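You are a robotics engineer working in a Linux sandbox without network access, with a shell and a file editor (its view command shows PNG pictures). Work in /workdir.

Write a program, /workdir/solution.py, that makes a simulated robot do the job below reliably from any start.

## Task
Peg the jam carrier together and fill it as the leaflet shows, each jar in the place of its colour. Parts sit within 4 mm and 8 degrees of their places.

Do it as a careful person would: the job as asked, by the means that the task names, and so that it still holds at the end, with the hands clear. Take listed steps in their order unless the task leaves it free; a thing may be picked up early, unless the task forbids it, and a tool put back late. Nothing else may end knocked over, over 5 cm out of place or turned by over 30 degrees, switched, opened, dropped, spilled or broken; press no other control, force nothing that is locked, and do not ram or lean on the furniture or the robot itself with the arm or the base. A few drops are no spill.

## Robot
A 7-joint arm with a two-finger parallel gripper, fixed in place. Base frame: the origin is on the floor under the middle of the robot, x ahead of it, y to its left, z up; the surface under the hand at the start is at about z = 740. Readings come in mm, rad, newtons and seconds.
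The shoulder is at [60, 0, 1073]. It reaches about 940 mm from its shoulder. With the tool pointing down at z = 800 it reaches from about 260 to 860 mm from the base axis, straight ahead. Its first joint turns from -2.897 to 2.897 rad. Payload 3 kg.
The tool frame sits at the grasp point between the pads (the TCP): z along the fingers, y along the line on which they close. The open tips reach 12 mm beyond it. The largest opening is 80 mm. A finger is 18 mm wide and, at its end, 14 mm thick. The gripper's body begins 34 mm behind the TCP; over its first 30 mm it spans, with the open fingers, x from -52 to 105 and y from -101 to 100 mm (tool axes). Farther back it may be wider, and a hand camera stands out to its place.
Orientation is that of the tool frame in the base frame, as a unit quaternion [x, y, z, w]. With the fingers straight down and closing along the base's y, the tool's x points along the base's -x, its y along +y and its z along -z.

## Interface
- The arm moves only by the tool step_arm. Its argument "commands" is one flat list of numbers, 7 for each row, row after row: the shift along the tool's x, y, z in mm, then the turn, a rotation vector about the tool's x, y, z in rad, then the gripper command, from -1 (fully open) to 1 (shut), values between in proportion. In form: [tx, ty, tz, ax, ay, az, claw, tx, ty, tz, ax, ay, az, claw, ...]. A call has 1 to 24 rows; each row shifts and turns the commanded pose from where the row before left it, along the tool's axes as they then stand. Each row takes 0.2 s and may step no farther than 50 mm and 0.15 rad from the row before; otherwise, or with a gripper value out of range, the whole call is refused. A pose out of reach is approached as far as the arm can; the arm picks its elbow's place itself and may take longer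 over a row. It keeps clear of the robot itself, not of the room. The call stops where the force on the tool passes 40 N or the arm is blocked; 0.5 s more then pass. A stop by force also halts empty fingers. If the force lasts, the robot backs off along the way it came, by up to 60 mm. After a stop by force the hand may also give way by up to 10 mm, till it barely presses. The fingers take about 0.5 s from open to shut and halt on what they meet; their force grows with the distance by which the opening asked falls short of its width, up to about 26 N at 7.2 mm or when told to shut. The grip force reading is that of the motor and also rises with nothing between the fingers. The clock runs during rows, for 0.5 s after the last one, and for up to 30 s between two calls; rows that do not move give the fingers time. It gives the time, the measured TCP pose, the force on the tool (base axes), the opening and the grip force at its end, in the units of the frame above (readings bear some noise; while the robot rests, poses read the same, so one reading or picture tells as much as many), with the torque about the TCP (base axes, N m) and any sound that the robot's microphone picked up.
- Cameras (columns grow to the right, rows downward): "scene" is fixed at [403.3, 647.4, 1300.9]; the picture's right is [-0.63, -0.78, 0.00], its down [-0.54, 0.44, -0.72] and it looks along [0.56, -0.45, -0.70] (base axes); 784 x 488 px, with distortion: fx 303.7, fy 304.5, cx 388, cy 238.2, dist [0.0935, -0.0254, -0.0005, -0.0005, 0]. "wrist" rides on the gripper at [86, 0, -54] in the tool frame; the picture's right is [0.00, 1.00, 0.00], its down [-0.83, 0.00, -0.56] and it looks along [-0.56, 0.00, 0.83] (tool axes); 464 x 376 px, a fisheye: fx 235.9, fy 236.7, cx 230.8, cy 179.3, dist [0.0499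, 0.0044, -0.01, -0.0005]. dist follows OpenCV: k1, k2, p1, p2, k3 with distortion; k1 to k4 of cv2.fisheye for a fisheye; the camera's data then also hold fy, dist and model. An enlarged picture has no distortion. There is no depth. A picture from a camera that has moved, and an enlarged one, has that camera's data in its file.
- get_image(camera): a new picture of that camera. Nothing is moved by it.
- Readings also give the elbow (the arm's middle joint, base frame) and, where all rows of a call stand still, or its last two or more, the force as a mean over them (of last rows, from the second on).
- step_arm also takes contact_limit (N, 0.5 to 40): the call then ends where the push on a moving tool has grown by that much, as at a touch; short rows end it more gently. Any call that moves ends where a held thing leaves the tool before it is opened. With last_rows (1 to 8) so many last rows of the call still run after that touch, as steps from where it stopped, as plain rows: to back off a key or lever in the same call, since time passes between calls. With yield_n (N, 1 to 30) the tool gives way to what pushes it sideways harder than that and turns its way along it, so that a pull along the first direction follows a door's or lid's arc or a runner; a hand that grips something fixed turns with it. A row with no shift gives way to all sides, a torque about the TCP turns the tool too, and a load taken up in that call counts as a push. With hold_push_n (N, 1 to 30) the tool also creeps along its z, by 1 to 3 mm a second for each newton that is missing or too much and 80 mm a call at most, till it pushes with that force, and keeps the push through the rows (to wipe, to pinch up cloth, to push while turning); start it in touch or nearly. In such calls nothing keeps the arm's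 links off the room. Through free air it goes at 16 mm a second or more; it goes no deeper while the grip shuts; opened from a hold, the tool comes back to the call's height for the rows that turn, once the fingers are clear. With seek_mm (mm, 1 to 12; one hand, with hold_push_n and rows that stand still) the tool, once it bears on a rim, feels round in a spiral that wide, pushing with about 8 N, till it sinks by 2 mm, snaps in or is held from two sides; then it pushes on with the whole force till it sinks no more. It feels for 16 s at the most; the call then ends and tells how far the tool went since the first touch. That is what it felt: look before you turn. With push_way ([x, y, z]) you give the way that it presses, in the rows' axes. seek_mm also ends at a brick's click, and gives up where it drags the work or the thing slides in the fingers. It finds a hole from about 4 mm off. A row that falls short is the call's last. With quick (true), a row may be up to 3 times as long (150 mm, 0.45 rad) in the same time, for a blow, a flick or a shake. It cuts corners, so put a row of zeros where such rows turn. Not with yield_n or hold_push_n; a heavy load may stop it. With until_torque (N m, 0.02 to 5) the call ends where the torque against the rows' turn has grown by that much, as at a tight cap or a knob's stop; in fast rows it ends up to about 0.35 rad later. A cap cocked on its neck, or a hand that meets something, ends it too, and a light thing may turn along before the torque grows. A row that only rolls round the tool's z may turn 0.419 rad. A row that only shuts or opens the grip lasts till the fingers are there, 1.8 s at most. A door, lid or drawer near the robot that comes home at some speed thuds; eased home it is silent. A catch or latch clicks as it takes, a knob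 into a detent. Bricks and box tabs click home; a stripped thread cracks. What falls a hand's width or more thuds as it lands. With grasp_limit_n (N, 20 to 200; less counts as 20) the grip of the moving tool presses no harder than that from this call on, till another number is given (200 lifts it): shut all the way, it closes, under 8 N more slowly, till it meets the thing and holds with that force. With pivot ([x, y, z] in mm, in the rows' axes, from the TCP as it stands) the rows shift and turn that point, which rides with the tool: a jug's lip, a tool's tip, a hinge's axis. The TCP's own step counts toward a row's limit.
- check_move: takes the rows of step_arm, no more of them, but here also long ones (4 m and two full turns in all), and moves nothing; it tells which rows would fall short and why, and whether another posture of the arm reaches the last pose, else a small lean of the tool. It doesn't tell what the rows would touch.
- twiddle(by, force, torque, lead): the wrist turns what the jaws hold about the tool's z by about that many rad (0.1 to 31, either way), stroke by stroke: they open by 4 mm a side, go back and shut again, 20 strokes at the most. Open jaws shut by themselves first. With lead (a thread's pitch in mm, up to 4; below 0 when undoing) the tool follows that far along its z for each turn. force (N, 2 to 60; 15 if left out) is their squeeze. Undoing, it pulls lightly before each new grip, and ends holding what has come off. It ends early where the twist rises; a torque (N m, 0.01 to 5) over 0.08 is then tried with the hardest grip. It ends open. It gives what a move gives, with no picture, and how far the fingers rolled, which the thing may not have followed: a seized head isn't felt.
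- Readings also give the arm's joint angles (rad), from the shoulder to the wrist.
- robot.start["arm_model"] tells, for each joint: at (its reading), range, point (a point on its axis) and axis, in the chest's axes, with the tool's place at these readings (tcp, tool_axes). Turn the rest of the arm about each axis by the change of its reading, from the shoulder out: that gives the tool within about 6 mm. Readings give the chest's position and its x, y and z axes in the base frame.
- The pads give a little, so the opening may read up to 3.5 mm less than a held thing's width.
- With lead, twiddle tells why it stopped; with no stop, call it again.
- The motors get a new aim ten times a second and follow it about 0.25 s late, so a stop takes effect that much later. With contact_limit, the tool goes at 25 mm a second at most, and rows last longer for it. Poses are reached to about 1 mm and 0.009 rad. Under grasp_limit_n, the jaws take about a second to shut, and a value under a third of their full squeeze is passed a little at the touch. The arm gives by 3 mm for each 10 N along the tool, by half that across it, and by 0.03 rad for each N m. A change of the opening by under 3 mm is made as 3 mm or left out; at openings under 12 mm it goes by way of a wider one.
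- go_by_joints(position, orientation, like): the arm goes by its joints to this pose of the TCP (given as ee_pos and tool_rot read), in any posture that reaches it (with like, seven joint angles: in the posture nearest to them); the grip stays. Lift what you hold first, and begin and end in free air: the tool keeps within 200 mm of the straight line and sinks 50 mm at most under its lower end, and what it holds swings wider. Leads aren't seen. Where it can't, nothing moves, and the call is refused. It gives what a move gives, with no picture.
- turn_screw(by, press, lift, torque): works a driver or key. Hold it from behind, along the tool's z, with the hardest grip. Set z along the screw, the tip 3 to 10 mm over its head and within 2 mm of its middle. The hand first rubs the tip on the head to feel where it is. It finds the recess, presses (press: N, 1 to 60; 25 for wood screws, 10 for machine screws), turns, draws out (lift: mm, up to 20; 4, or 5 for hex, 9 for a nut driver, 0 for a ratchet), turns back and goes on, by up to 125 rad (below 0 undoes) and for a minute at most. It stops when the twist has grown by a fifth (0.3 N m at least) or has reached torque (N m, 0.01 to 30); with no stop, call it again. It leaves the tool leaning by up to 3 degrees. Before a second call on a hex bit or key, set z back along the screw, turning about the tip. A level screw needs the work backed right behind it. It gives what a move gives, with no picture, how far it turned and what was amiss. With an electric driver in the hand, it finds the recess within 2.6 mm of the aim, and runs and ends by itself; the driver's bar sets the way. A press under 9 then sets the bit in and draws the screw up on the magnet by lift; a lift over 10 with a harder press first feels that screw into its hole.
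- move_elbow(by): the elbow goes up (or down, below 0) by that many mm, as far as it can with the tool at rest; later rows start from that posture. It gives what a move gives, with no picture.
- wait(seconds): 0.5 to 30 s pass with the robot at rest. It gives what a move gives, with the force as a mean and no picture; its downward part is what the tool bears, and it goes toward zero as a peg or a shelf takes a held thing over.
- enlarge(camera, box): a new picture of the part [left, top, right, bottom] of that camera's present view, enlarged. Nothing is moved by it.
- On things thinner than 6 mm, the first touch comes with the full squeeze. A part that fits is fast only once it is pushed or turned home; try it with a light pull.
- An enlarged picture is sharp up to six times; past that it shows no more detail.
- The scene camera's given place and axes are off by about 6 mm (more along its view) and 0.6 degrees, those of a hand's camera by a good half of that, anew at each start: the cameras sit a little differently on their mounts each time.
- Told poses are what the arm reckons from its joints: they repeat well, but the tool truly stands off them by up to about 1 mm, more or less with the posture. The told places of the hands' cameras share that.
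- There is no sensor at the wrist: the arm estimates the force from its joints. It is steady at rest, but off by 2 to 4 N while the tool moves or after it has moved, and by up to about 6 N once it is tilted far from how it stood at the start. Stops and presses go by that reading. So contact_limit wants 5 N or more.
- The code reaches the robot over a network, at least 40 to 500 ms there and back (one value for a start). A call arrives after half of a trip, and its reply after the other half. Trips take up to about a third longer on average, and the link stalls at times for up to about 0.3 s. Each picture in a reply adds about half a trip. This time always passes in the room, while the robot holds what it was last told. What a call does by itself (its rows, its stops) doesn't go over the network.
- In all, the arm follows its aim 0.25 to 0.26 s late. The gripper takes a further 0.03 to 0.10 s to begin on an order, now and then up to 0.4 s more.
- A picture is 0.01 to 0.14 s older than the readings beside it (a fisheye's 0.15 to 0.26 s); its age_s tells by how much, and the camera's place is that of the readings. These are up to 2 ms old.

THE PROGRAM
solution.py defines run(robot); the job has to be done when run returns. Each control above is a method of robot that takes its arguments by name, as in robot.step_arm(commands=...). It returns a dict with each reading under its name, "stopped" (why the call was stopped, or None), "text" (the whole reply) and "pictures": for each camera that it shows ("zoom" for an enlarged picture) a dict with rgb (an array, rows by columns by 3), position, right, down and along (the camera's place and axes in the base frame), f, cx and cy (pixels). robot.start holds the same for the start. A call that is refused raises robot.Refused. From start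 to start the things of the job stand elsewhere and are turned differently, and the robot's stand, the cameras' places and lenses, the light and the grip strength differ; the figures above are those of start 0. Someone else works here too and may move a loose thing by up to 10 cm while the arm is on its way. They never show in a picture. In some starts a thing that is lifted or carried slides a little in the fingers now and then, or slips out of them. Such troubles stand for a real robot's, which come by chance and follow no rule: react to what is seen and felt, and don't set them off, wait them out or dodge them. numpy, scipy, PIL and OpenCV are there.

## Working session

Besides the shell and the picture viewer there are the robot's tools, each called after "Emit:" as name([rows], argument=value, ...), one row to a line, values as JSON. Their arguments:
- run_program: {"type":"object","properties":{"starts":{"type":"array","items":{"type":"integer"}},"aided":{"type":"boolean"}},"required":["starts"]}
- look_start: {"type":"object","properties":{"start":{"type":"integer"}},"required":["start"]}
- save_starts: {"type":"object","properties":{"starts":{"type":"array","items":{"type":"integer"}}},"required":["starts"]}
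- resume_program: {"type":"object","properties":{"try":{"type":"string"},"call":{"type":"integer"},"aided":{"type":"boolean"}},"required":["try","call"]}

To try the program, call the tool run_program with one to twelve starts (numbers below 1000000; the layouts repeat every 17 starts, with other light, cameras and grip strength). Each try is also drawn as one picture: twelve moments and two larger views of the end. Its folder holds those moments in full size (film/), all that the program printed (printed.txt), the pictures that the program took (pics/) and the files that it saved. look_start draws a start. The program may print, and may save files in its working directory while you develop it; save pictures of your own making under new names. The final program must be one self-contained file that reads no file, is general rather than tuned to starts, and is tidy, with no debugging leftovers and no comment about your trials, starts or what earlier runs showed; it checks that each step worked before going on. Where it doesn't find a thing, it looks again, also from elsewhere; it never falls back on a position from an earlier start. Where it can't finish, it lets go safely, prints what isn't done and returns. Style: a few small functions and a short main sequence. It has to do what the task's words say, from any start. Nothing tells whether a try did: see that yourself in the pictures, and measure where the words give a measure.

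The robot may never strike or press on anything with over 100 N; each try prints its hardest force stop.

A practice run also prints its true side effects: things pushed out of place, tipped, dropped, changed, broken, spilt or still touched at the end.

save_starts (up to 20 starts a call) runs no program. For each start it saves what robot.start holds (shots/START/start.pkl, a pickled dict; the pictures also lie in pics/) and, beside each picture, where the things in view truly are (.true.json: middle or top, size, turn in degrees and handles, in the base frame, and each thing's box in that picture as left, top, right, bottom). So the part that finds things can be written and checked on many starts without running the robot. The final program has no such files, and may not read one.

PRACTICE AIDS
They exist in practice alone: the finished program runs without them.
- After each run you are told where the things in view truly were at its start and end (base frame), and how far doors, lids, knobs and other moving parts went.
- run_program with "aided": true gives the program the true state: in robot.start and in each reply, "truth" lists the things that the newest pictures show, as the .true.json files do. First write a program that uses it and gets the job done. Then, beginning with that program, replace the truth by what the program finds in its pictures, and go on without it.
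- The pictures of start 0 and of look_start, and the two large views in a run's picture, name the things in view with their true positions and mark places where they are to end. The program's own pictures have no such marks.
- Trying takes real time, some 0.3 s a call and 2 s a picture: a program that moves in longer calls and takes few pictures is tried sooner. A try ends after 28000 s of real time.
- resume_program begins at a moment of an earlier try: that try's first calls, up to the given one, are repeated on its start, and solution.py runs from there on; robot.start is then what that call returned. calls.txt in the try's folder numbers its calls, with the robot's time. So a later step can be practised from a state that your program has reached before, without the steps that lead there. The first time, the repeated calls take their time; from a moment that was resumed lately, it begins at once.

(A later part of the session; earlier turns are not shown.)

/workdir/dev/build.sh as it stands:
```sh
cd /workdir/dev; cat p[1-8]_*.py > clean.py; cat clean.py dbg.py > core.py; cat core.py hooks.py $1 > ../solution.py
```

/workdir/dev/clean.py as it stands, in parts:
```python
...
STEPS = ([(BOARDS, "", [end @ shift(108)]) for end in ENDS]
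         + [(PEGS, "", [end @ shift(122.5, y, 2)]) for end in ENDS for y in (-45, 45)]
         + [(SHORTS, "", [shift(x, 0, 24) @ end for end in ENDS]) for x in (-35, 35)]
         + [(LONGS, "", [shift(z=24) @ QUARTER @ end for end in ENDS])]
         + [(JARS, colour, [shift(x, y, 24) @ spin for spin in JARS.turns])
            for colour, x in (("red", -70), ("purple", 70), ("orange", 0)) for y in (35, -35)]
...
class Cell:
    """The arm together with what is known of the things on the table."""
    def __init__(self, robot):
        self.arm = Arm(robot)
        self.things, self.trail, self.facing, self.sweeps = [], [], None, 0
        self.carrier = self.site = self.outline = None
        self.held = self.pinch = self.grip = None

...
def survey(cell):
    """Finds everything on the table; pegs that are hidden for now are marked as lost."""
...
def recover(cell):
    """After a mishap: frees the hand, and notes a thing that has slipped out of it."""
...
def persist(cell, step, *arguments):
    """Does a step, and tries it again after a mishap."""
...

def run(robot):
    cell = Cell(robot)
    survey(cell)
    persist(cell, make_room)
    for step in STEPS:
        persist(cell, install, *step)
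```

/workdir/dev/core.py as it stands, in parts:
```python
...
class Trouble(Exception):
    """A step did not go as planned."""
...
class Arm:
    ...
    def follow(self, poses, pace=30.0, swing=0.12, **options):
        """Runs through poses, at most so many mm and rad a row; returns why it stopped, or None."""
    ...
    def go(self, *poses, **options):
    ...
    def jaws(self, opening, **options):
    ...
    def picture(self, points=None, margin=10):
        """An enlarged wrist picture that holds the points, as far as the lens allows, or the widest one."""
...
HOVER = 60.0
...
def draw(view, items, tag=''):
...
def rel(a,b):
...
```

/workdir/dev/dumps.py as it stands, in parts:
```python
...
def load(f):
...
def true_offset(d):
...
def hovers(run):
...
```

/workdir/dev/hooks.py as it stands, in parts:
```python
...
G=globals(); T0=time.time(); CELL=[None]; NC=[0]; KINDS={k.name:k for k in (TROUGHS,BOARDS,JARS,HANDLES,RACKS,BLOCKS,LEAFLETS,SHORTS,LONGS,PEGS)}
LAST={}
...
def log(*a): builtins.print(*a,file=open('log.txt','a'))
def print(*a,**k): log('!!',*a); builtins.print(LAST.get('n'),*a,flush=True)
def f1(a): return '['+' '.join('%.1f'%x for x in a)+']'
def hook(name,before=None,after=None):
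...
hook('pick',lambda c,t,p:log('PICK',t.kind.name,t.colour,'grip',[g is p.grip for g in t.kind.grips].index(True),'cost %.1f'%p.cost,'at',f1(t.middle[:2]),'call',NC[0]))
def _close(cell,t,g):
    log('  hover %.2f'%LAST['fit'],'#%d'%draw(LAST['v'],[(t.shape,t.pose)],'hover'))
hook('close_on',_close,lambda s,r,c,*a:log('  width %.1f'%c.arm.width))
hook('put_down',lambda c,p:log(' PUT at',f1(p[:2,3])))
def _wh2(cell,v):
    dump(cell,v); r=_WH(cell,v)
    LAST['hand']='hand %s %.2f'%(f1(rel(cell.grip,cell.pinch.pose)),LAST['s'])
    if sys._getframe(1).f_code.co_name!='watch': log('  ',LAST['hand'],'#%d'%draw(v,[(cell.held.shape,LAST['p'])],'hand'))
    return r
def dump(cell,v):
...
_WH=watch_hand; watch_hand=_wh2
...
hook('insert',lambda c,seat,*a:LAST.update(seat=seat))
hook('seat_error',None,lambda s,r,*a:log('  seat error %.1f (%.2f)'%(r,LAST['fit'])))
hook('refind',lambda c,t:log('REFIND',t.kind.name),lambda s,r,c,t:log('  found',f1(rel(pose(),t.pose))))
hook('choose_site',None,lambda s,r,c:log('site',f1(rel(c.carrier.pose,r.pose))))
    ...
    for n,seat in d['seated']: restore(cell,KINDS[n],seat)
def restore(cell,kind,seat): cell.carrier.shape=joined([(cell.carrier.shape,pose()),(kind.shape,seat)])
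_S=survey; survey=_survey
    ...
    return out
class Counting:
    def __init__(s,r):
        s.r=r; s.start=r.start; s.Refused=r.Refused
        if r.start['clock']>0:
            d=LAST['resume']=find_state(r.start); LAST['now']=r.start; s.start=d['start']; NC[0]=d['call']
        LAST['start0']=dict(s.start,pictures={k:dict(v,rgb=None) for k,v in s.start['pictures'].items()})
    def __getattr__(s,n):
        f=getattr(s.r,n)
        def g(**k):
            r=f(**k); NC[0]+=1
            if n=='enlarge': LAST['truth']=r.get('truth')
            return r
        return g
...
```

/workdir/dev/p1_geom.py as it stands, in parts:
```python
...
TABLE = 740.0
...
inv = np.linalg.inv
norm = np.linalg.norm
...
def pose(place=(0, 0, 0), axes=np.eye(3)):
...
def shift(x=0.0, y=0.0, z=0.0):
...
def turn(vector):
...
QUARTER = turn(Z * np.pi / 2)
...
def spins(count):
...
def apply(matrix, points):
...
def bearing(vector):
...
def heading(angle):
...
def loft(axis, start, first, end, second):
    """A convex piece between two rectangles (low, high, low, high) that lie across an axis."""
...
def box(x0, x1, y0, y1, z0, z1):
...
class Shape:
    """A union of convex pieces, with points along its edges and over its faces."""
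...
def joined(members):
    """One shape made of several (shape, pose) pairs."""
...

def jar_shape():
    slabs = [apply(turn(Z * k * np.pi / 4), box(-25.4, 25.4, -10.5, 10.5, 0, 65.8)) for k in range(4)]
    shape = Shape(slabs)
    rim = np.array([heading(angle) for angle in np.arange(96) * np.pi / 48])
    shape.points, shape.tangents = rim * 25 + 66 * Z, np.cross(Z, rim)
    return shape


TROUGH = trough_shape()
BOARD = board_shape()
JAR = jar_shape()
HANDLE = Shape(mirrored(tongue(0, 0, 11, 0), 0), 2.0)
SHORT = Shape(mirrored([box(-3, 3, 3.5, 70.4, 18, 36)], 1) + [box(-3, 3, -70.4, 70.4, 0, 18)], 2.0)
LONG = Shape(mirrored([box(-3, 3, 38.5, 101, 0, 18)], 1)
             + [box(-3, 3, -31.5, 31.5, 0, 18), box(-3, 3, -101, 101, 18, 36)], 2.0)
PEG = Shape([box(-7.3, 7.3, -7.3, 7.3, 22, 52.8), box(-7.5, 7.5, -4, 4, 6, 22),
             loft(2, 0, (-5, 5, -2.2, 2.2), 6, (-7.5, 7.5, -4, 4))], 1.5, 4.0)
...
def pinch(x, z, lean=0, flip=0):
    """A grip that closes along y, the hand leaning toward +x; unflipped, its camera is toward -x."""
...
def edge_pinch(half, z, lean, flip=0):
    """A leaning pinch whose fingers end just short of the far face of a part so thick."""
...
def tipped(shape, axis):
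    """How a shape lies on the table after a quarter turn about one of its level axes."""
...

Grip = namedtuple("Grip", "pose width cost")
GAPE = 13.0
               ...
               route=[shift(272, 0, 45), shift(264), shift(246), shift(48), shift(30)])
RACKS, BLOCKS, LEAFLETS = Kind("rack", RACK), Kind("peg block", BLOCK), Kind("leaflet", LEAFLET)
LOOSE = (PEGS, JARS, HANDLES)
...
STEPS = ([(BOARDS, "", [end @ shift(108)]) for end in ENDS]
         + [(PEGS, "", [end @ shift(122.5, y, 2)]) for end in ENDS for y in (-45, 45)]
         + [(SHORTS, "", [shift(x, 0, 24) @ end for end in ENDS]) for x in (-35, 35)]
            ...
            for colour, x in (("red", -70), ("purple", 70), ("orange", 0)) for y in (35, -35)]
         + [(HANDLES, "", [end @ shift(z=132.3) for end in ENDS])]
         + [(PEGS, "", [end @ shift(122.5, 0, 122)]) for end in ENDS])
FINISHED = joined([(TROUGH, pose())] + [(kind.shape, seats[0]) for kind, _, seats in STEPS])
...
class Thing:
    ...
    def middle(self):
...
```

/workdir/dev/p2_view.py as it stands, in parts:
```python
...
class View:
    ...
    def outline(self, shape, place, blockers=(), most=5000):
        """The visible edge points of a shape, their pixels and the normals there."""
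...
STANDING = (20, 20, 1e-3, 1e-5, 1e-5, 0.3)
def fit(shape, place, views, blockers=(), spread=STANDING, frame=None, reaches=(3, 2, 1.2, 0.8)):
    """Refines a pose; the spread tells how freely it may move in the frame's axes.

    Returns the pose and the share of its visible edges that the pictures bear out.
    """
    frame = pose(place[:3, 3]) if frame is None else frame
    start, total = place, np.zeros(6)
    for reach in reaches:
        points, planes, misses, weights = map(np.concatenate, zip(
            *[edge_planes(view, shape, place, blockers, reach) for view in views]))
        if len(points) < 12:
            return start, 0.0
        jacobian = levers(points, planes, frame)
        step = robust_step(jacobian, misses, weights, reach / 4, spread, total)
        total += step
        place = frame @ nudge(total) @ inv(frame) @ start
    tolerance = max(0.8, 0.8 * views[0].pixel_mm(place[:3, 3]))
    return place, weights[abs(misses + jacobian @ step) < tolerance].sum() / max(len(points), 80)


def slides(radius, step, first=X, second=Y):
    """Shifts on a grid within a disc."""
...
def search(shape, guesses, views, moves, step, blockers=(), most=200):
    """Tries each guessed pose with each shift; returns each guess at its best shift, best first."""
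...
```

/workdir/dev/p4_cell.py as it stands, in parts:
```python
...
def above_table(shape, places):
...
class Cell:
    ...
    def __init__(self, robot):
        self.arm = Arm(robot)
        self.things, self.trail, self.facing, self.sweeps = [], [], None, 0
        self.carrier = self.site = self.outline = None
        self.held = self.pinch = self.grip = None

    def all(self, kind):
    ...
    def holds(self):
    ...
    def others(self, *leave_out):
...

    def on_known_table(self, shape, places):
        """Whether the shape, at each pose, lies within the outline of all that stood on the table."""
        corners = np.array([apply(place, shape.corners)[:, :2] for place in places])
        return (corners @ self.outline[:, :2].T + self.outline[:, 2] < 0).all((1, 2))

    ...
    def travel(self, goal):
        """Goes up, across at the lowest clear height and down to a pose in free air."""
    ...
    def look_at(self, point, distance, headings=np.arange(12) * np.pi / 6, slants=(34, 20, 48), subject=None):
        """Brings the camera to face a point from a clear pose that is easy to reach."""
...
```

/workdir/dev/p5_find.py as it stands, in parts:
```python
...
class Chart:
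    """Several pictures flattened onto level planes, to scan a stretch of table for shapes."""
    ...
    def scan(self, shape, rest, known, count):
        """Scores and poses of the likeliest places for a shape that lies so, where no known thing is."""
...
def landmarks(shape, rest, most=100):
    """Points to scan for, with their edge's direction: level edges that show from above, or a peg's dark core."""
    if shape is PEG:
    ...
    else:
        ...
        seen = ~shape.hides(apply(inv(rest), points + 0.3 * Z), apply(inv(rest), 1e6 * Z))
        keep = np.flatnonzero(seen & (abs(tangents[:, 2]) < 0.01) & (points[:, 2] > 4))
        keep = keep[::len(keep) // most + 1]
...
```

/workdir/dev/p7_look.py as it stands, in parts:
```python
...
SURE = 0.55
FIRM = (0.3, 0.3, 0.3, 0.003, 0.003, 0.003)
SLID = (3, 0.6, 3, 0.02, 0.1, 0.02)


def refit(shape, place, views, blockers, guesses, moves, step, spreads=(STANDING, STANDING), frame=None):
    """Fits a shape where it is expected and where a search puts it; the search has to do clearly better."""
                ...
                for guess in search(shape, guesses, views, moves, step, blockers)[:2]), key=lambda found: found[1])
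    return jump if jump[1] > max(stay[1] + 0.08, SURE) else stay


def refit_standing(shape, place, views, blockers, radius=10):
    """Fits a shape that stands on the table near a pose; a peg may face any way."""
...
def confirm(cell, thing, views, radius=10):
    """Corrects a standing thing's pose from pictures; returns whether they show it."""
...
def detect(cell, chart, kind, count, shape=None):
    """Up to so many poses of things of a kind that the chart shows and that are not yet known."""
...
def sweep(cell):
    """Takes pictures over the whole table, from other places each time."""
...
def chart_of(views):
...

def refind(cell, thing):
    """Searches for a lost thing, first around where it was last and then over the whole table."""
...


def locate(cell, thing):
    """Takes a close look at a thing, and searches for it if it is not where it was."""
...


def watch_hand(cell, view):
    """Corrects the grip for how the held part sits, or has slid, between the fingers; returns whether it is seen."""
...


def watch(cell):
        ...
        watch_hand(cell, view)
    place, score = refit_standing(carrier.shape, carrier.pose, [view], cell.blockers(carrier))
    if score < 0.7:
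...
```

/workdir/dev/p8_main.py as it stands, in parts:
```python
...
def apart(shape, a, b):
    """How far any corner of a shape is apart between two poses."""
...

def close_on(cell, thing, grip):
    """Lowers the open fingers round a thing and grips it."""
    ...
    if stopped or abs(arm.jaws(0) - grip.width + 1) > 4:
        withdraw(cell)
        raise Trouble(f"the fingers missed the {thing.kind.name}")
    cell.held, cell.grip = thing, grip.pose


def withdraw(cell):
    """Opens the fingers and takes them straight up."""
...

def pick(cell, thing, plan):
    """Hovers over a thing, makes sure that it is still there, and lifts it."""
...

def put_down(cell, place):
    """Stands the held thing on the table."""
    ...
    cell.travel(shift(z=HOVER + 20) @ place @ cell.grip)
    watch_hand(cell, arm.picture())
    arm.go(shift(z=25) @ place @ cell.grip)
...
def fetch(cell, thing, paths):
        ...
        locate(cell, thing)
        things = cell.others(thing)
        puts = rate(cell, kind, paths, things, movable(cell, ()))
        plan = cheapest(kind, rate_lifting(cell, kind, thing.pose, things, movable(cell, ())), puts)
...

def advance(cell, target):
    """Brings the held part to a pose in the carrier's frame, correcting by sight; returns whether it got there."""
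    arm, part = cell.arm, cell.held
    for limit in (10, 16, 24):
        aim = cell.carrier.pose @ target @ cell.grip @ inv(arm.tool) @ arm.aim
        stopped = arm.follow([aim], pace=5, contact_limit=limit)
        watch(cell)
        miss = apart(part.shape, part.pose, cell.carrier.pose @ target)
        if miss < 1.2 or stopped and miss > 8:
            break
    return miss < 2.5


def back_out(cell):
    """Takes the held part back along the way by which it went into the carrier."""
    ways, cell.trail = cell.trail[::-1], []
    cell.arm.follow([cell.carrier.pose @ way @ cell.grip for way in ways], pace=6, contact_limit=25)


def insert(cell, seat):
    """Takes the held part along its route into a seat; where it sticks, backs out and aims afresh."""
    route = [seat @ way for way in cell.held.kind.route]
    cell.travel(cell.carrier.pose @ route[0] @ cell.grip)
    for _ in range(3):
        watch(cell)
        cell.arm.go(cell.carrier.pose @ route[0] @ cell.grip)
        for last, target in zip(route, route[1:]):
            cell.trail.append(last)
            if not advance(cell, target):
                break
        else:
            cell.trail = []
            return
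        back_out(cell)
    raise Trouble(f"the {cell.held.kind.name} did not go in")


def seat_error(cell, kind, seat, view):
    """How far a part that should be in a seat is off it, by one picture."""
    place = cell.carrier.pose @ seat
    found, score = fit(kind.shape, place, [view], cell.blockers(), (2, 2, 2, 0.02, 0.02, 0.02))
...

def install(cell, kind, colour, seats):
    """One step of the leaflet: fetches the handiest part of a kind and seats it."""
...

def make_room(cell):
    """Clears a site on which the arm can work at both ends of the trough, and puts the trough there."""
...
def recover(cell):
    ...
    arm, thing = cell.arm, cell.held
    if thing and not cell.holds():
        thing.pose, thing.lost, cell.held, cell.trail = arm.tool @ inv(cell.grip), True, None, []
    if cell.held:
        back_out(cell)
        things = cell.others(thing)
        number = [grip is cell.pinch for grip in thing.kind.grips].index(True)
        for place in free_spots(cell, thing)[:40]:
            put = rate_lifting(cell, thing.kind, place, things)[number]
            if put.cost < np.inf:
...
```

```bash
cd /workdir/dev; cat > ed.py <<'E'
def sub(f,a,b):
    s=open(f).read(); assert s.count(a)==1,(f,a,s.count(a)); open(f,'w').write(s.replace(a,b))
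def between(f,a,b,new):
    s=open(f).read(); i=s.index(a); j=s.index(b,i) if b else len(s); open(f,'w').write(s[:i]+new+s[j:])
E
python3 - <<'E'
from ed import *
between('p1_geom.py','def jar_shape','TROUGH = ','''def jar_shape():
    """Eight-sided glass and lid; the edges to look for are the lid's two rims and the foot."""
    shape = Shape([apply(turn(Z * k * np.pi / 4), box(-r, r, -0.414 * r, 0.414 * r, low, high))
                   for r, low, high in ((25, 0, 52), (22.9, 52, 65.8)) for k in range(4)])
    rim = np.array([heading(angle) for angle in np.arange(96) * np.pi / 48])
    shape.points = np.concatenate([rim * r + z * Z for r, z in ((25, 66), (25.1, 53.5), (27.2, 3.5))])
    shape.tangents = np.tile(np.cross(Z, rim), (3, 1))
    return shape


''')
between('p1_geom.py','PEG = Shape','RACK = ','''PEG = Shape([box(-7, 7, -7, 7, 22.4, 52.1), box(-7.2, 7.2, -3.9, 3.9, 6, 22.4),
             loft(2, 0, (-4.8, 4.8, -2.1, 2.1), 6, (-7.2, 7.2, -3.9, 3.9))], 1.5, 4.0)
''')
between('p1_geom.py','Grip = namedtuple','RACKS, BLOCKS','''def around(size, first=X, second=Y):
    return [shift(*size * way) for way in (first, -first, second, -second)]


Grip = namedtuple("Grip", "pose width cost")
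GAPE = 13.0


class Kind:
    """What a sort of thing looks like and how it is handled.

    Turns leave it looking the same; rests are its ways to lie on the table;
    the route is the poses, relative to its seat, through which it goes in;
    probes are the small offsets with which it feels for an opening that it has missed.
    """

    def __init__(self, name, shape, turns=2, tips=(), grips=(), route=(), probes=()):
        self.name, self.shape, self.grips = name, shape, grips
        self.route, self.probes = [*route, pose()], probes
        self.turns, self.rests = spins(turns), [pose()] + [tipped(shape, axis) for axis in tips]


FLIPS = (0, 1)
TROUGHS = Kind(
    "trough", TROUGH, turns=1,
    grips=[Grip(shift(y=y) @ pinch(0, 40, 0, flip), 10, 0) for y, flip in product((-72, 72), FLIPS)])
BOARDS = Kind(
    "end board", BOARD, tips=[Y],
    grips=[Grip(pinch(0, 151), 42, 0), Grip(edge_pinch(6, 148, 45, 1), 42, 4), Grip(edge_pinch(6, 148, 68), 42, 5)],
    route=[shift(48, 0, 176), shift(48, 0, 0.4), shift(30, 0, 0.4)], probes=around(2, Y, Z)[:3])
PEGS = Kind(
    "peg", PEG, tips=[X, Y],
    grips=[Grip(spin @ edge_pinch(7.3, 44, lean, flip), 14.6, lean / 40 + 0.4 * (1 - flip))
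           for spin, (lean, flip) in product(spins(4)[:2], [*product((0, 20, 30, 41), FLIPS), (55, 0), (68, 0)])]
    + [Grip(spin @ pinch(0, 42, lean), 20, 3) for spin, lean in product(spins(8)[1:4:2], (20, 35, 50))],
    route=[shift(14, 0, 90), shift(1.5, 0, 25), shift(z=13)], probes=around(2.2))
SHORTS = Kind(
    "short divider", SHORT, grips=[Grip(QUARTER @ pinch(53, 29, 0, flip), 6, flip / 2) for flip in FLIPS],
    route=[shift(z=150), shift(z=39), shift(z=24)], probes=around(1))
LONGS = Kind(
    "long divider", LONG, grips=[Grip(QUARTER @ pinch(22, 29), 6, 0)],
    route=[shift(z=150) @ turn(Z * 0.5), shift(z=41) @ turn(Z * 0.4), shift(z=39), shift(z=20), shift(z=8)],
    probes=around(1))
JARS = Kind(
    "jar", JAR, turns=24,
    grips=[Grip(pinch(0, 57, lean), 54, abs(lean) / 15) for lean in (0, 15, -15, 30, -30, 45, -45)],
    route=[shift(z=150), shift(z=40)], probes=around(3.5))
HANDLES = Kind(
    "handle", HANDLE,
    grips=[Grip(pinch(130, 14.4, 16, 1), 22, 0), Grip(pinch(130, 14.9, 23, 1), 22, 1)]
    + [Grip(pinch(x, 13.5 + min(lean, 30) / 11, lean, flip), 22, lean / 30) for x in (70, 0)
       for lean, flip in ((0, 0), (0, 1), (15, 0), (30, 0), (45, 0))],
    route=[shift(272, 0, 45), shift(265), shift(246), shift(49), shift(30)],
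    probes=[shift(70, 0, 6) @ turn(Y * 0.014 * k) @ shift(-70, 0, -6) for k in (1, -1, 2, -2, 3, -3)])
''')
sub('p1_geom.py','shift(122.5, y, 2)]','shift(122.5, y, 2.6)]')
sub('p1_geom.py','shift(z=132.3)','shift(z=132)')
sub('p1_geom.py','shift(122.5, 0, 122)','shift(122.5, 0, 122.3)')
sub('p2_view.py','max(len(points), 80)','max(len(points), 40)')
sub('p5_find.py','(points[:, 2] > 4))','(points[:, 2] > (60 if shape is JAR else 4)))')
sub('p4_cell.py','self.held = self.pinch = self.grip = None','self.held = self.pinch = self.grip = self.origin = None')
sub('p7_look.py','SLID = (3, 0.6, 3, 0.02, 0.1, 0.02)\n','SLID = (3, 0.4, 3, 0.005, 0.1, 0.005)\nASKEW = (10, 10, 10, 0.2, 0.2, 0.2)\n')
sub('p7_look.py','spreads=(STANDING, STANDING), frame=None):','spreads=(STANDING, STANDING), frame=None, lead=0.08):')
sub('p7_look.py','stay[1] + 0.08, SURE','stay[1] + lead, SURE')
between('p7_look.py','def refind(','def locate','''def seek(cell, thing, chart):
    """The best pose and score for a lost thing in a chart: upright or lying, on the table or on something low."""
    shape, views = thing.shape, chart.views
    known = [other for other in cell.others(cell.held) if other.kind not in (RACKS, BLOCKS)]
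    blockers, found = [(other.shape, other.pose) for other in known], [(thing.pose, 0.0)]
    guesses = [(level, place) for rest, level in product(thing.kind.rests, (0, 15, 25))
               for _, place in chart.scan(shape, shift(z=level) @ rest, known, 2 if level else 4)]
    for level, guess in guesses + [(0, thing.pose), (5, shift(z=5) @ thing.pose)]:
        place, score = refit_standing(shape, guess, views, blockers, 20)
        askew, better = fit(shape, place, views, blockers, ASKEW, pose(apply(place, shape.middle)), (8, 6, 4, 3, 2, 1))
        found += [(place, 0 if level else score), (askew, better - 0.08)]
    return max((entry for entry in found if above_table(shape, entry[0][None])[0] > -2), key=lambda entry: entry[1])


def refind(cell, thing):
    """Searches for a lost thing, first around where it was last and then over the whole table."""
    thing.lost, spot, views = True, np.append(thing.middle[:2], TABLE), []
    way = bearing(spot - cell.arm.kinematics.shoulder)
    for side in (0, 1.3, -1.3):
        with suppress(Trouble):
            cell.look_at(spot, 300 + thing.shape.radius / 2, way + side + np.array([0, 0.4, -0.4]), (25, 15, 38))
            views.append(cell.arm.picture())
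    place, score = seek(cell, thing, Chart(views, spot, 220)) if views else (None, 0)
    found = [place] if score > SURE else []
    for _ in range(2):
        found = found or [place for place in detect(cell, chart_of(views + sweep(cell)), thing.kind, 1, thing.shape)
                          if cell.on_known_table(thing.shape, place[None], 120)[0]]
    if not found:
        raise Trouble(f"I cannot find the {thing.kind.name}")
    thing.pose, thing.lost = found[0], False


''')
sub('p4_cell.py','def on_known_table(self, shape, places):','def on_known_table(self, shape, places, beyond=0.0):')
sub('p4_cell.py','self.outline[:, 2] < 0)','self.outline[:, 2] < beyond)')
between('p7_look.py','def watch_hand','    place, score = refit_standing(carrier.shape, carrier','''def watch_hand(cell, view, in_free_air):
    """Corrects the grip for how the held part sits; in free air, where all of it shows, also for a long slide."""
    part, tool = cell.held, view.tool
    if not cell.holds():
        raise Trouble(f"the {part.kind.name} has slipped out of the fingers")
    place, blockers = tool @ inv(cell.grip), cell.blockers(part)
    if in_free_air:
        step = 2.5 / norm(part.shape.corners - cell.grip[:3, 3], axis=1).max()
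        guesses = [tool @ turn(Y * angle) @ inv(cell.grip) for angle in np.arange(-0.3, 0.3, step)]
        place, score = refit(part.shape, place, [view], blockers, guesses,
                             slides(22, 1.3, tool[:3, 0], tool[:3, 2]), 1.3, (FIRM, SLID), tool, 0.15)
    else:
        place, score = fit(part.shape, place, [view], blockers, FIRM, tool)
    if score > SURE:
        part.pose, cell.grip = place, inv(place) @ tool


def watch(cell, in_free_air=False):
    """Measures the held part and the carrier in one picture, and returns that picture."""
    view, carrier = cell.arm.picture(), cell.carrier
    if cell.held:
        watch_hand(cell, view, in_free_air)
''')
between('p8_main.py','def close_on','def withdraw','')
between('p8_main.py','def pick(','def put_down','''def grasp(cell, thing, grip):
    """Hovers over a thing, makes sure that it is still there, and grips it."""
    arm, cell.pinch = cell.arm, grip
    arm.jaws(grip.width + GAPE)
    cell.travel(shift(z=HOVER) @ thing.pose @ grip.pose)
    view = arm.picture(apply(thing.pose, thing.shape.corners), 20)
    place, score = fit(thing.shape, thing.pose, [view], cell.blockers(thing))
    if score < 0.5:
        raise Trouble(f"the {thing.kind.name} is not where it was")
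    thing.pose = cell.origin = place
    arm.go(shift(z=25) @ place @ grip.pose)
    stopped = arm.follow([place @ grip.pose], pace=5, contact_limit=8)
    if not stopped:
        arm.jaws(0)
    if stopped or not cell.holds():
        withdraw(cell)
        raise Trouble(f"the fingers missed the {thing.kind.name}")
    cell.held, cell.grip = thing, grip.pose


def pick(cell, thing, plan):
    thing.pose = plan.start
    grasp(cell, thing, plan.grip)
    cell.arm.go(shift(z=20) @ cell.arm.aim, pace=6)
    cell.arm.go(shift(z=HOVER - 20) @ cell.arm.aim, pace=15)


''')
sub('p8_main.py','watch_hand(cell, arm.picture())','watch_hand(cell, arm.picture(), True)')
between('p8_main.py','def advance(','def install','''def advance(cell, target):
    """Brings the held part to a pose in the carrier's frame, correcting by sight; returns whether it got there."""
    arm, part = cell.arm, cell.held
    for limit in (10, 16, 24):
        aim = cell.carrier.pose @ target @ cell.grip @ inv(arm.tool) @ arm.aim
        stopped = arm.follow([aim], pace=5, contact_limit=limit)
        watch(cell)
        miss = apart(part.shape, part.pose, cell.carrier.pose @ target)
        if miss < 1.2 + part.shape.radius / 250 or stopped and miss > 7:
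            break
    return miss < 2.2 + part.shape.radius / 100


def back_out(cell, count=None):
    """Takes the held part back by so many stages of its way into the carrier, or all the way."""
    ways = [cell.carrier.pose @ way @ cell.grip for way in cell.trail[::-1][:count]]
    cell.arm.follow(ways, pace=6, contact_limit=25)


def enter(cell, last, target):
    """One stage of the way in; where the part meets a rim, it feels round for the opening."""
    cell.trail.append(last)
    if advance(cell, target):
        return True
    for probe in cell.held.kind.probes:
        back_out(cell, 1)
        cell.arm.follow([cell.carrier.pose @ last @ probe @ cell.grip], pace=5, contact_limit=10)
        if advance(cell, target @ probe):
            cell.grip = probe @ cell.grip
            return True
    return False


def insert(cell, seat):
    """Takes the held part along its route into a seat; where it sticks, backs out and aims afresh."""
    route = [seat @ way for way in cell.held.kind.route]
    cell.travel(cell.carrier.pose @ route[0] @ cell.grip)
    for _ in range(2):
        cell.trail = []
        watch(cell, True)
        cell.arm.go(cell.carrier.pose @ route[0] @ cell.grip)
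        if all(enter(cell, *stage) for stage in zip(route, route[1:])):
            return
        back_out(cell)
    cell.trail = []
    raise Trouble(f"the {cell.held.kind.name} did not go in")


def release(cell, seat):
    """Lets go of a part and checks that it stays in its seat; if it has shifted, grips it again and eases it home."""
    part = cell.held
    for _ in range(3):
        withdraw(cell)
        view = watch(cell)
        home = part.pose = cell.carrier.pose @ seat
        if not confirm(cell, part, [view]):
            locate(cell, part)
        off = norm(part.middle - apply(home, part.shape.middle))
        if off < 2.8:
            return
        if off > 15:
            break
        part.pose = shift(*part.middle - apply(home, part.shape.middle)) @ home
        grasp(cell, part, cell.pinch)
        advance(cell, seat)
    raise Trouble(f"the {part.kind.name} does not stay in its place")


''')
between('p8_main.py','    withdraw(cell)\n    view = watch(cell)\n    cell.things.remove','def make_room','''    release(cell, seat)
    cell.things.remove(part)
    cell.trail, carrier.shape = [], joined([(carrier.shape, pose()), (kind.shape, seat)])


''')
between('p8_main.py','    if thing and not cell.holds():','        things = cell.others(thing)\n        number','''    if thing and not cell.holds():
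        fall = (arm.tool @ inv(cell.grip) - cell.origin)[:2, 3]
        thing.pose, thing.lost, cell.held = shift(*fall) @ cell.origin, True, None
    if cell.held:
        back_out(cell)
    cell.trail = []
    if cell.held:
''')
s=open('hooks.py').read()
i=s.index('def _close('); j=s.index("hook('put_down'")
s=s[:i]+'''def _grasped(s,r,cell,t,g): log('  hover %.2f'%LAST['fit'],f1(rel(s,t.pose)[[0,1,5]]),'#%d'%draw(LAST['v'],[(t.shape,t.pose)],'hover'),'\\n  width %.1f'%cell.arm.width)
hook('grasp',lambda c,t,g:t.pose,_grasped)
'''+s[j:]
s=s.replace("def _wh2(cell,v):\n    dump(cell,v); r=_WH(cell,v)","def _wh2(cell,v,free):\n    dump(cell,v); r=_WH(cell,v,free)\n    if not free: LAST['s']=LAST['fit']")
s=s.replace("hook('seat_error',None,lambda s,r,*a:log('  seat error %.1f (%.2f)'%(r,LAST['fit'])))\n","hook('back_out',lambda c,n=None:log('  BACK',n))\nhook('seek',None,lambda s,r,c,t,ch:log('  seek %.2f'%r[1],f1(rel(t.pose,r[0])),'#%d'%draw(ch.views[0],[(t.shape,r[0])],'seek')))\n")
open('hooks.py','w').write(s)
E
sh build.sh; export OMP_NUM_THREADS=1 OPENBLAS_NUM_THREADS=1; cat > t19.py <<'E'
from dumps import *
for run in sys.argv[1:]:
  for n in hovers(run):
    d=load(f'/workdir/runs/{run}/v{n:03d}.pkl'); v=d.view; tool=v.tool; sh=d.held.shape; P=tool@inv(d.pinch); B=d.blockers(d.held); t0=time.time()
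    st=fit(sh,P,[v],B,FIRM,tool); step=2.5/norm(sh.corners-d.pinch[:3,3],axis=1).max()
    gs=[tool@turn(Y*a)@inv(d.pinch) for a in np.arange(-.3,.3,step)]
    ju=max((fit(sh,g,[v],B,SLID,tool) for g in search(sh,gs,[v],slides(22,1.3,tool[:3,0],tool[:3,2]),1.3,B)[:2]),key=lambda f:f[1])
    t=true_offset(d); r=lambda p:np.r_[(apply(p,sh.middle)-apply(P,sh.middle))@tool[:3,:3],rel(tool,p@d.pinch)[4]][[0,2,3]]
    if ju[1]>st[1]+.05 or st[1]<.8: print(run[9:],n,d.held.kind.name[:3],'%.2f'%st[1],r(st[0]),'%.2f'%ju[1],r(ju[0]),'true',t and (t[0][[0,2]],t[1]),'%.0f'%(time.time()-t0))
E
python3 t19.py 020_start0 020_start2 020_start7 > /tmp/o1 & python3 t19.py 020_start3  > /tmp/o2; wait; cat /tmp/o1 /tmp/o2 | sed 's/array//; s/  */ /g; s/start//'
```

```text
0 2 peg 0.72 [0.1 0. 0. ] 0.88 [ 4.6 -2.3 -2.4] true (([0.8, 0. ]), 0) 0
2 2 jar 0.86 [-0.1 0. -0. ] 0.92 [-0.2 -0.4 -0.8] true None 0
2 36 peg 0.79 [ 0. -0. 0.] 0.78 [ 0. -0.1 5. ] true (([1.2, 0.3]), 0) 0
2 40 jar 0.80 [-0.3 -0.4 0. ] 0.97 [-1.3 -0.8 -0.7] true None 0
2 43 peg 0.46 [-0.1 -0.1 -0. ] 0.90 [ 7. 17.3 12.9] true (([ 8., 16.]), 5) 0
7 11 end 0.85 [ 0.1 -0.1 0.1] 0.95 [-0.1 -0.7 0.5] true (([ 1.1, -0.9]), 0) 0
7 22 peg 0.78 [-0.2 -0.2 -0. ] 0.96 [-1. -0.6 -0.4] true (([ 0. , -0.4]), 0) 0
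3 9 end 0.86 [-1.3 -0.4 -0.4] 0.95 [-1.9 -0.6 -0.1] true (([-0. , -0.5]), 0) 0
3 27 peg 0.67 [0.1 0.1 0. ] 0.81 [0.5 1.1 2.7] true (([-0.6, 0.1]), 0) 0
3 75 peg 0.86 [0.2 0.2 0. ] 0.95 [-0. 1.5 0.2] true (([-0.1, -0.8]), 0) 0
3 93 peg 0.86 [0.3 0.3 0. ] 0.97 [-0.8 2.2 1. ] true (([-0.3, 0.3]), 0) 0
3 156 sho 0.83 [-0. -0.1 0. ] 0.89 [ 1. -1.8 0.3] true (([-1.3, 0.5]), 0) 0
3 189 jar 0.89 [ 0.1 0.2 -0. ] 0.99 [-0.6 -0.3 -2.5] true (([-1.2, 0.6]), 0) 0
3 197 jar 0.71 [0.2 0.2 0. ] 0.90 [ 0.4 1.5 -0.3] true None 0
3 227 han 0.69 [-0.2 -0.2 -0. ] 0.89 [-3.8 6.5 -2.1] true (([0.4, 8.8]), 3) 0
3 237 han 0.73 [-0.1 -0.1 -0. ] 0.91 [-4.7 4. -0.6] true (([0.8, 6.5]), 3) 0
3 242 han 0.73 [-0.1 -0.1 -0. ] 0.98 [-0.9 10.3 -4.2] true (([-0.2, 8.4]), 3) 0
3 247 han 0.73 [-0. -0. -0.] 0.93 [ 0.7 10.3 -4.6] true (([0.4, 6.8]), 2) 0
3 252 han 0.68 [-0.1 -0. -0. ] 0.86 [-3.8 7. -2. ] true (([0.5, 9.2]), 3) 0
```

```bash
cd /workdir/dev; python3 - <<'E'
from ed import *
sub('p7_look.py','tool, 0.15)','tool, 0.17)')
sub('p4_cell.py','self.things, self.trail, self.facing, self.sweeps = [], [], None, 0','self.things, self.seated, self.trail = [], [], []\n        self.facing, self.sweeps = None, 0')
sub('p8_main.py','''    cell.trail, carrier.shape = [], joined''','''    cell.seated.append((kind, seat))
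    cell.trail, carrier.shape = [], joined''')
between('p8_main.py','def run(',None,'''def inspect(cell):
    """A last look from both ends and from the front; returns the names of parts that are not in their seats."""
    carrier, views = cell.carrier, []
    for way in (np.pi, 0, np.pi / 2):
        with suppress(Trouble):
            cell.look_at(carrier.middle, 380, bearing(carrier.pose[:3, 0]) + way + np.array([0, 0.4, -0.4]), (30, 20, 10))
            views.append(cell.arm.picture(apply(carrier.pose, carrier.shape.corners)))
    if not views or not confirm(cell, carrier, views):
        raise Trouble("I cannot see the finished carrier")
    parts, amiss = [(kind.shape, carrier.pose @ seat) for kind, seat in cell.seated], []
    for k, (shape, home) in enumerate(parts):
        place, score = refit_standing(shape, home, views, [(TROUGH, carrier.pose)] + parts[:k] + parts[k + 1:], 7)
        if score < 0.4 or norm(apply(place, shape.middle) - apply(home, shape.middle)) > 4:
            amiss.append(cell.seated[k][0].name)
    return amiss


def let_go(cell):
    """Stands a held thing on the table, and lifts the hand clear."""
    with suppress(Trouble):
        recover(cell)
    cell.arm.follow([shift(z=max(0, TABLE + 300 - cell.arm.aim[2, 3])) @ cell.arm.aim], contact_limit=15)


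def run(robot):
    cell = Cell(robot)
    try:
        survey(cell)
        persist(cell, make_room)
        for step in STEPS:
            persist(cell, install, *step)
        amiss = inspect(cell)
        print("Not seen in its place: " + ", ".join(amiss) if amiss else "The carrier is pegged together and filled.")
    except Trouble as trouble:
        left = [f"{colour} {kind.name}".strip() for kind, colour, _ in STEPS[len(cell.seated):]]
        print(f"{trouble}. Not done: {', '.join(left) or 'the last check'}.")
    let_go(cell)
''')
s=open('hooks.py').read()
s=s.replace("def restore(cell,kind,seat): ","def restore(cell,kind,seat): cell.seated.append((kind,seat)); ")
s=s.replace("class Counting:",'''_I=inspect
def inspect(cell):
    f0=G['refit_standing']; out=[]; V=[]
    def f(shape,home,views,*a):
        p,s=f0(shape,home,views,*a); V[:]=views
        out.append('%s(%.2f)'%(f1((apply(p,shape.middle)-apply(home,shape.middle))[:2]),s)); return p,s
    G['refit_standing']=f
    try: return _I(cell)
    finally:
        G['refit_standing']=f0; log('INSPECT',*out[1:],'#',[draw(v,[],'end') for v in V])
class Counting:''')
open('hooks.py','w').write(s)
E
sh build.sh; python3 -c "import ast;ast.parse(open('../solution.py').read())"; python3 -m pyflakes clean.py 2>&1 | head
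```

```text
python3.13: No module named pyflakes
```

Emit:
run_program(starts=[0,2,3,7,12,15], aided=true)

```text
start 0: the program ran to its end; ended at 1228 s after 893 calls; force stops 0; side effects: none; picture: runs/021_start0/film.png
truly, at the start (base frame, mm): carrier trough middle [583.0, 99.0, 770.0], turned -91.0 degrees; end board middle [522.0, 511.0, 826.0], turned -93.0 degrees; short divider middle [517.0, 426.0, 763.0], turned -93.0 degrees; end board middle [519.0, 469.0, 826.0], turned -93.0 degrees; short divider middle [515.0, 386.0, 763.0], turned -93.0 degrees; long divider middle [512.0, 346.0, 763.0], turned -3.0 degrees; handle bar middle [468.0, -191.0, 746.0], turned -91.0 degrees; peg middle [455.0, 286.0, 766.0], turned 53.0 degrees; peg middle [568.0, 594.0, 766.0], turned 44.0 degrees; peg middle [516.0, 276.0, 766.0], turned -154.0 degrees; peg middle [814.0, 412.0, 766.0], turned 160.0 degrees; peg middle [673.0, 276.0, 766.0], turned 144.0 degrees; peg middle [707.0, 306.0, 766.0], turned 98.0 degrees; strawberry jam jar middle [413.0, 83.0, 773.0], turned -170.0 degrees; strawberry jam jar middle [737.0, -209.0, 773.0], turned -100.0 degrees; peach jam jar middle [574.0, -199.0, 773.0], turned -63.0 degrees
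truly, at the end (base frame, mm): carrier trough middle [565.0, 102.0, 770.0], turned -85.0 degrees; end board middle [555.0, 210.0, 821.0], turned -85.0 degrees; short divider middle [568.0, 66.0, 782.0], turned 95.0 degrees; end board middle [574.0, -7.0, 821.0], turned 95.0 degrees; short divider middle [562.0, 137.0, 782.0], turned -85.0 degrees; long divider middle [566.0, 102.0, 782.0], turned 95.0 degrees; handle bar middle [468.0, -191.0, 746.0], turned -91.0 degrees; peg middle [530.0, -24.0, 769.0], turned -89.0 degrees; peg middle [510.0, 221.0, 769.0], turned -85.0 degrees; peg middle [731.0, -148.0, 747.0], turned 151.0 degrees; peg middle [814.0, 412.0, 766.0], turned 160.0 degrees; peg middle [619.0, -17.0, 769.0], turned 93.0 degrees; peg middle [600.0, 228.0, 769.0], turned 94.0 degrees; strawberry jam jar middle [593.0, 175.0, 797.0], turned 26.0 degrees; strawberry jam jar middle [524.0, 170.0, 797.0], turned 97.0 degrees; peach jam jar middle [600.0, 104.0, 797.0], turned -14.0 degrees
5 the peg is not where it was; trying again
15 the arm stopped: the held thing left the tool; the commanded pose is now the measured one; trying again
15 I cannot find the jar; trying again
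15 I cannot find the jar; trying again
15 I cannot find the jar; trying again
15 I cannot find the jar; trying again
15 I cannot find the jar; trying again
15 I cannot find the jar. Not done: orange jar, handle, peg, peg.
15 END real 1482 calls 893

start 2: the program ran to its end; ended at 777 s after 458 calls; force stops 1, the hardest at 67 N; side effects: jc peg0 is still touched; picture: runs/021_start2/film.png
truly, at the start (base frame, mm): carrier trough middle [521.0, 442.0, 770.0], turned -143.0 degrees; end board middle [172.0, 635.0, 826.0], turned -43.0 degrees; short divider middle [234.0, 576.0, 763.0], turned -43.0 degrees; end board middle [202.0, 606.0, 826.0], turned -43.0 degrees; short divider middle [264.0, 549.0, 763.0], turned -43.0 degrees; long divider middle [293.0, 521.0, 763.0], turned 47.0 degrees; handle bar middle [440.0, 235.0, 746.0], turned -44.0 degrees; peg middle [527.0, 644.0, 766.0], turned 153.0 degrees; peg middle [329.0, 736.0, 747.0], turned -79.0 degrees; peg middle [283.0, 735.0, 766.0], turned 46.0 degrees; peg middle [94.0, 653.0, 766.0], turned -39.0 degrees; peg middle [233.0, 389.0, 766.0], turned -29.0 degrees; peg middle [367.0, 803.0, 766.0], turned -146.0 degrees; strawberry jam jar middle [833.0, 169.0, 773.0], turned 28.0 degrees; strawberry jam jar middle [619.0, 109.0, 773.0], turned 171.0 degrees; peach jam jar middle [839.0, 13.0, 773.0], turned 60.0 degrees
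truly, at the end (base frame, mm): carrier trough middle [483.0, 386.0, 770.0], turned -46.0 degrees; end board middle [407.0, 465.0, 821.0], turned -47.0 degrees; short divider middle [234.0, 576.0, 763.0], turned -43.0 degrees; end board middle [558.0, 308.0, 821.0], turned 133.0 degrees; short divider middle [264.0, 549.0, 763.0], turned -43.0 degrees; long divider middle [293.0, 521.0, 763.0], turned 47.0 degrees; handle bar middle [440.0, 235.0, 746.0], turned -44.0 degrees; peg middle [733.0, 73.0, 1025.0], turned -173.0 degrees; peg middle [329.0, 736.0, 747.0], turned -79.0 degrees; peg middle [283.0, 735.0, 766.0], turned 46.0 degrees; peg middle [94.0, 653.0, 766.0], turned -39.0 degrees; peg middle [535.0, 267.0, 769.0], turned -46.0 degrees; peg middle [367.0, 803.0, 766.0], turned -146.0 degrees; strawberry jam jar middle [833.0, 169.0, 773.0], turned 28.0 degrees; strawberry jam jar middle [619.0, 109.0, 773.0], turned 171.0 degrees; peach jam jar middle [839.0, 13.0, 773.0], turned 60.0 degrees
0 I cannot make out the peg; trying again
3 the arm stopped: stopped in row 3: the force on the tool passed its limit at 67 N (the readings are from after the stop); the commanded pose is now the measured one; trying again
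3 the peg did not go in; trying again
3 I find no way to shift the peg; trying again
3 the peg did not go in; trying again
3 the arm stopped: it fell short; trying again
3 the arm stopped: it fell short; trying again
3 the arm stopped: it fell short. Not done: peg, peg, peg, peg, short divider, short divider, long divider, red jar, red jar, purple jar, purple jar, orange jar, orange jar, handle, peg, peg.
3 END real 996 calls 458

start 3: the program ran to its end; ended at 1715 s after 1123 calls; force stops 0; side effects: jc block on the floor; jc peg0 on the floor; jc block was pushed out of place; picture: runs/021_start3/film.png
truly, at the start (base frame, mm): carrier trough middle [306.0, 590.0, 770.0], turned -102.0 degrees; end board middle [-60.0, 482.0, 826.0], turned 1.0 degrees; short divider middle [26.0, 484.0, 763.0], turned 1.0 degrees; end board middle [-18.0, 483.0, 826.0], turned 1.0 degrees; short divider middle [66.0, 485.0, 763.0], turned 1.0 degrees; long divider middle [106.0, 485.0, 763.0], turned 91.0 degrees; handle bar middle [375.0, 382.0, 746.0], turned 172.0 degrees; peg middle [-38.0, 655.0, 766.0], turned 26.0 degrees; peg middle [25.0, 775.0, 766.0], turned -1.0 degrees; peg middle [163.0, 524.0, 766.0], turned 101.0 degrees; peg middle [-95.0, 672.0, 766.0], turned 22.0 degrees; peg middle [130.0, 749.0, 766.0], turned -152.0 degrees; peg middle [167.0, 615.0, 766.0], turned 43.0 degrees; strawberry jam jar middle [669.0, 608.0, 773.0], turned 52.0 degrees; strawberry jam jar middle [456.0, 481.0, 773.0], turned -178.0 degrees; peach jam jar middle [624.0, 515.0, 773.0], turned -77.0 degrees
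truly, at the end (base frame, mm): carrier trough middle [-228.0, 801.0, 770.0], turned -14.0 degrees; end board middle [-334.0, 827.0, 820.0], turned -14.0 degrees; short divider middle [-193.0, 793.0, 782.0], turned -14.0 degrees; end board middle [-123.0, 775.0, 821.0], turned 166.0 degrees; short divider middle [-261.0, 809.0, 782.0], turned 166.0 degrees; long divider middle [-227.0, 801.0, 782.0], turned 166.0 degrees; handle bar middle [-229.0, 801.0, 877.0], turned 166.0 degrees; peg middle [-358.0, 786.0, 769.0], turned -14.0 degrees; peg middle [-119.0, 727.0, 769.0], turned 166.0 degrees; peg middle [-126.0, 660.0, 747.0], turned -158.0 degrees; peg middle [-336.0, 875.0, 769.0], turned 166.0 degrees; peg middle [-97.0, 816.0, 769.0], turned 166.0 degrees; strawberry jam jar middle [-301.0, 783.0, 797.0], turned 82.0 degrees; strawberry jam jar middle [-285.0, 850.0, 797.0], turned 16.0 degrees; peach jam jar middle [-216.0, 834.0, 797.0], turned -44.0 degrees; peach jam jar middle [-232.0, 766.0, 797.0], turned 152.0 degrees
16 the handle did not go in; trying again
17 I cannot find the peg; trying again
17 I cannot make out the peg; trying again
17 I cannot find the peg; trying again
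17 I cannot find the peg; trying again
17 I cannot find the peg; trying again
17 I cannot find the peg; trying again
17 I cannot find the peg. Not done: peg, peg.
17 END real 2790 calls 1123

start 7: the program ran to its end; ended at 1193 s after 800 calls; force stops 0; side effects: none; picture: runs/021_start7/film.png
truly, at the start (base frame, mm): carrier trough middle [443.0, 377.0, 770.0], turned -44.0 degrees; end board middle [130.0, 624.0, 826.0], turned -47.0 degrees; short divider middle [189.0, 561.0, 763.0], turned -47.0 degrees; end board middle [159.0, 593.0, 826.0], turned -47.0 degrees; short divider middle [217.0, 532.0, 763.0], turned -47.0 degrees; long divider middle [244.0, 503.0, 763.0], turned 43.0 degrees; handle bar middle [536.0, 449.0, 746.0], turned -45.0 degrees; peg middle [245.0, 751.0, 766.0], turned 25.0 degrees; peg middle [100.0, 681.0, 766.0], turned -112.0 degrees; peg middle [442.0, 607.0, 766.0], turned -65.0 degrees; peg middle [534.0, 573.0, 766.0], turned -88.0 degrees; peg middle [550.0, 499.0, 766.0], turned -148.0 degrees; peg middle [383.0, 830.0, 766.0], turned -145.0 degrees; strawberry jam jar middle [766.0, 326.0, 773.0], turned 169.0 degrees; strawberry jam jar middle [674.0, -44.0, 773.0], turned -119.0 degrees; peach jam jar middle [724.0, 101.0, 773.0], turned 56.0 degrees
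truly, at the end (base frame, mm): carrier trough middle [400.0, 401.0, 770.0], turned -42.0 degrees; end board middle [320.0, 473.0, 821.0], turned -42.0 degrees; short divider middle [427.0, 377.0, 782.0], turned -42.0 degrees; end board middle [482.0, 328.0, 821.0], turned 138.0 degrees; short divider middle [374.0, 424.0, 782.0], turned 138.0 degrees; long divider middle [401.0, 400.0, 782.0], turned 138.0 degrees; handle bar middle [400.0, 401.0, 877.0], turned -42.0 degrees; peg middle [279.0, 449.0, 769.0], turned -41.0 degrees; peg middle [491.0, 318.0, 889.0], turned -42.0 degrees; peg middle [339.0, 517.0, 769.0], turned -42.0 degrees; peg middle [462.0, 285.0, 769.0], turned 138.0 degrees; peg middle [309.0, 483.0, 889.0], turned 139.0 degrees; strawberry jam jar middle [373.0, 473.0, 797.0], turned 47.0 degrees; strawberry jam jar middle [325.0, 422.0, 797.0], turned -111.0 degrees; peach jam jar middle [377.0, 374.0, 797.0], turned 78.0 degrees; peach jam jar middle [424.0, 427.0, 797.0], turned -20.0 degrees
18 the peg did not go in; trying again
18 The carrier is pegged together and filled.
18 END real 1713 calls 800

start 12: the program ran to its end; ended at 1432 s after 848 calls; force stops 0; side effects: none; picture: runs/021_start12/film.png
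truly, at the start (base frame, mm): carrier trough middle [343.0, 377.0, 770.0], turned -43.0 degrees; end board middle [14.0, 671.0, 826.0], turned -47.0 degrees; short divider middle [72.0, 608.0, 763.0], turned -47.0 degrees; end board middle [42.0, 640.0, 826.0], turned -47.0 degrees; short divider middle [99.0, 578.0, 763.0], turned -47.0 degrees; long divider middle [126.0, 549.0, 763.0], turned 43.0 degrees; handle bar middle [232.0, 279.0, 746.0], turned -54.0 degrees; peg middle [217.0, 849.0, 766.0], turned -35.0 degrees; peg middle [175.0, 792.0, 766.0], turned 68.0 degrees; peg middle [429.0, 574.0, 766.0], turned 114.0 degrees; peg middle [45.0, 795.0, 766.0], turned 84.0 degrees; peg middle [9.0, 737.0, 766.0], turned 140.0 degrees; peg middle [363.0, 612.0, 766.0], turned 112.0 degrees; strawberry jam jar middle [591.0, 377.0, 773.0], turned 169.0 degrees; strawberry jam jar middle [444.0, 106.0, 773.0], turned -78.0 degrees; peach jam jar middle [676.0, 68.0, 773.0], turned 120.0 degrees
truly, at the end (base frame, mm): carrier trough middle [339.0, 377.0, 770.0], turned -43.0 degrees; end board middle [260.0, 451.0, 821.0], turned -43.0 degrees; short divider middle [364.0, 352.0, 782.0], turned -43.0 degrees; end board middle [419.0, 303.0, 821.0], turned 137.0 degrees; short divider middle [313.0, 400.0, 782.0], turned 137.0 degrees; long divider middle [338.0, 376.0, 782.0], turned 137.0 degrees; handle bar middle [228.0, 258.0, 751.0], turned -54.0 degrees; peg middle [217.0, 849.0, 766.0], turned -35.0 degrees; peg middle [175.0, 792.0, 766.0], turned 68.0 degrees; peg middle [398.0, 260.0, 769.0], turned -43.0 degrees; peg middle [218.0, 428.0, 769.0], turned -43.0 degrees; peg middle [279.0, 494.0, 769.0], turned -43.0 degrees; peg middle [460.0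, 326.0, 769.0], turned 137.0 degrees; strawberry jam jar middle [312.0, 450.0, 797.0], turned 173.0 degrees; strawberry jam jar middle [264.0, 399.0, 797.0], turned 147.0 degrees; peach jam jar middle [315.0, 351.0, 797.0], turned 18.0 degrees
11 the arm stopped: stopped in row 3: the held thing left the tool; the commanded pose is now the measured one; trying again
16 the arm stopped: stopped in row 1: the held thing left the tool; the commanded pose is now the measured one; trying again
16 the arm stopped: stopped in row 3: the held thing left the tool; the commanded pose is now the measured one; trying again
16 I cannot find the handle; trying again
16 I cannot find the handle; trying again
16 I cannot find the handle; trying again
16 I cannot find the handle; trying again
16 I cannot find the handle. Not done: handle, peg, peg.
16 END real 1705 calls 848

start 15: the program ran to its end; ended at 1153 s after 713 calls; force stops 0; side effects: none; picture: runs/021_start15/film.png
truly, at the start (base frame, mm): carrier trough middle [452.0, 305.0, 770.0], turned -48.0 degrees; end board middle [98.0, 552.0, 826.0], turned -38.0 degrees; short divider middle [166.0, 500.0, 763.0], turned -38.0 degrees; end board middle [131.0, 527.0, 826.0], turned -38.0 degrees; short divider middle [197.0, 475.0, 763.0], turned -38.0 degrees; long divider middle [229.0, 451.0, 763.0], turned 52.0 degrees; handle bar middle [480.0, 52.0, 746.0], turned -63.0 degrees; peg middle [517.0, 497.0, 766.0], turned -152.0 degrees; peg middle [223.0, 666.0, 766.0], turned 19.0 degrees; peg middle [239.0, 718.0, 766.0], turned 156.0 degrees; peg middle [467.0, 506.0, 766.0], turned -64.0 degrees; peg middle [558.0, 452.0, 766.0], turned 170.0 degrees; peg middle [579.0, 357.0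, 766.0], turned -60.0 degrees; strawberry jam jar middle [640.0, -90.0, 773.0], turned -111.0 degrees; strawberry jam jar middle [890.0, 195.0, 773.0], turned -47.0 degrees; peach jam jar middle [743.0, 40.0, 773.0], turned 121.0 degrees
truly, at the end (base frame, mm): carrier trough middle [400.0, 368.0, 770.0], turned -49.0 degrees; end board middle [328.0, 449.0, 821.0], turned -48.0 degrees; short divider middle [424.0, 341.0, 782.0], turned -49.0 degrees; end board middle [473.0, 286.0, 821.0], turned 131.0 degrees; short divider middle [378.0, 394.0, 782.0], turned 131.0 degrees; long divider middle [401.0, 368.0, 782.0], turned -49.0 degrees; handle bar middle [401.0, 367.0, 877.0], turned -49.0 degrees; peg middle [285.0, 430.0, 769.0], turned -48.0 degrees; peg middle [482.0, 275.0, 889.0], turned 131.0 degrees; peg middle [319.0, 459.0, 889.0], turned 131.0 degrees; peg middle [353.0, 490.0, 769.0], turned -49.0 degrees; peg middle [448.0, 245.0, 769.0], turned 131.0 degrees; strawberry jam jar middle [328.0, 397.0, 797.0], turned -111.0 degrees; strawberry jam jar middle [380.0, 444.0, 797.0], turned 117.0 degrees; peach jam jar middle [375.0, 344.0, 797.0], turned 139.0 degrees; peach jam jar middle [428.0, 391.0, 797.0], turned -34.0 degrees
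18 The carrier is pegged together and filled.
18 END real 1615 calls 713
```

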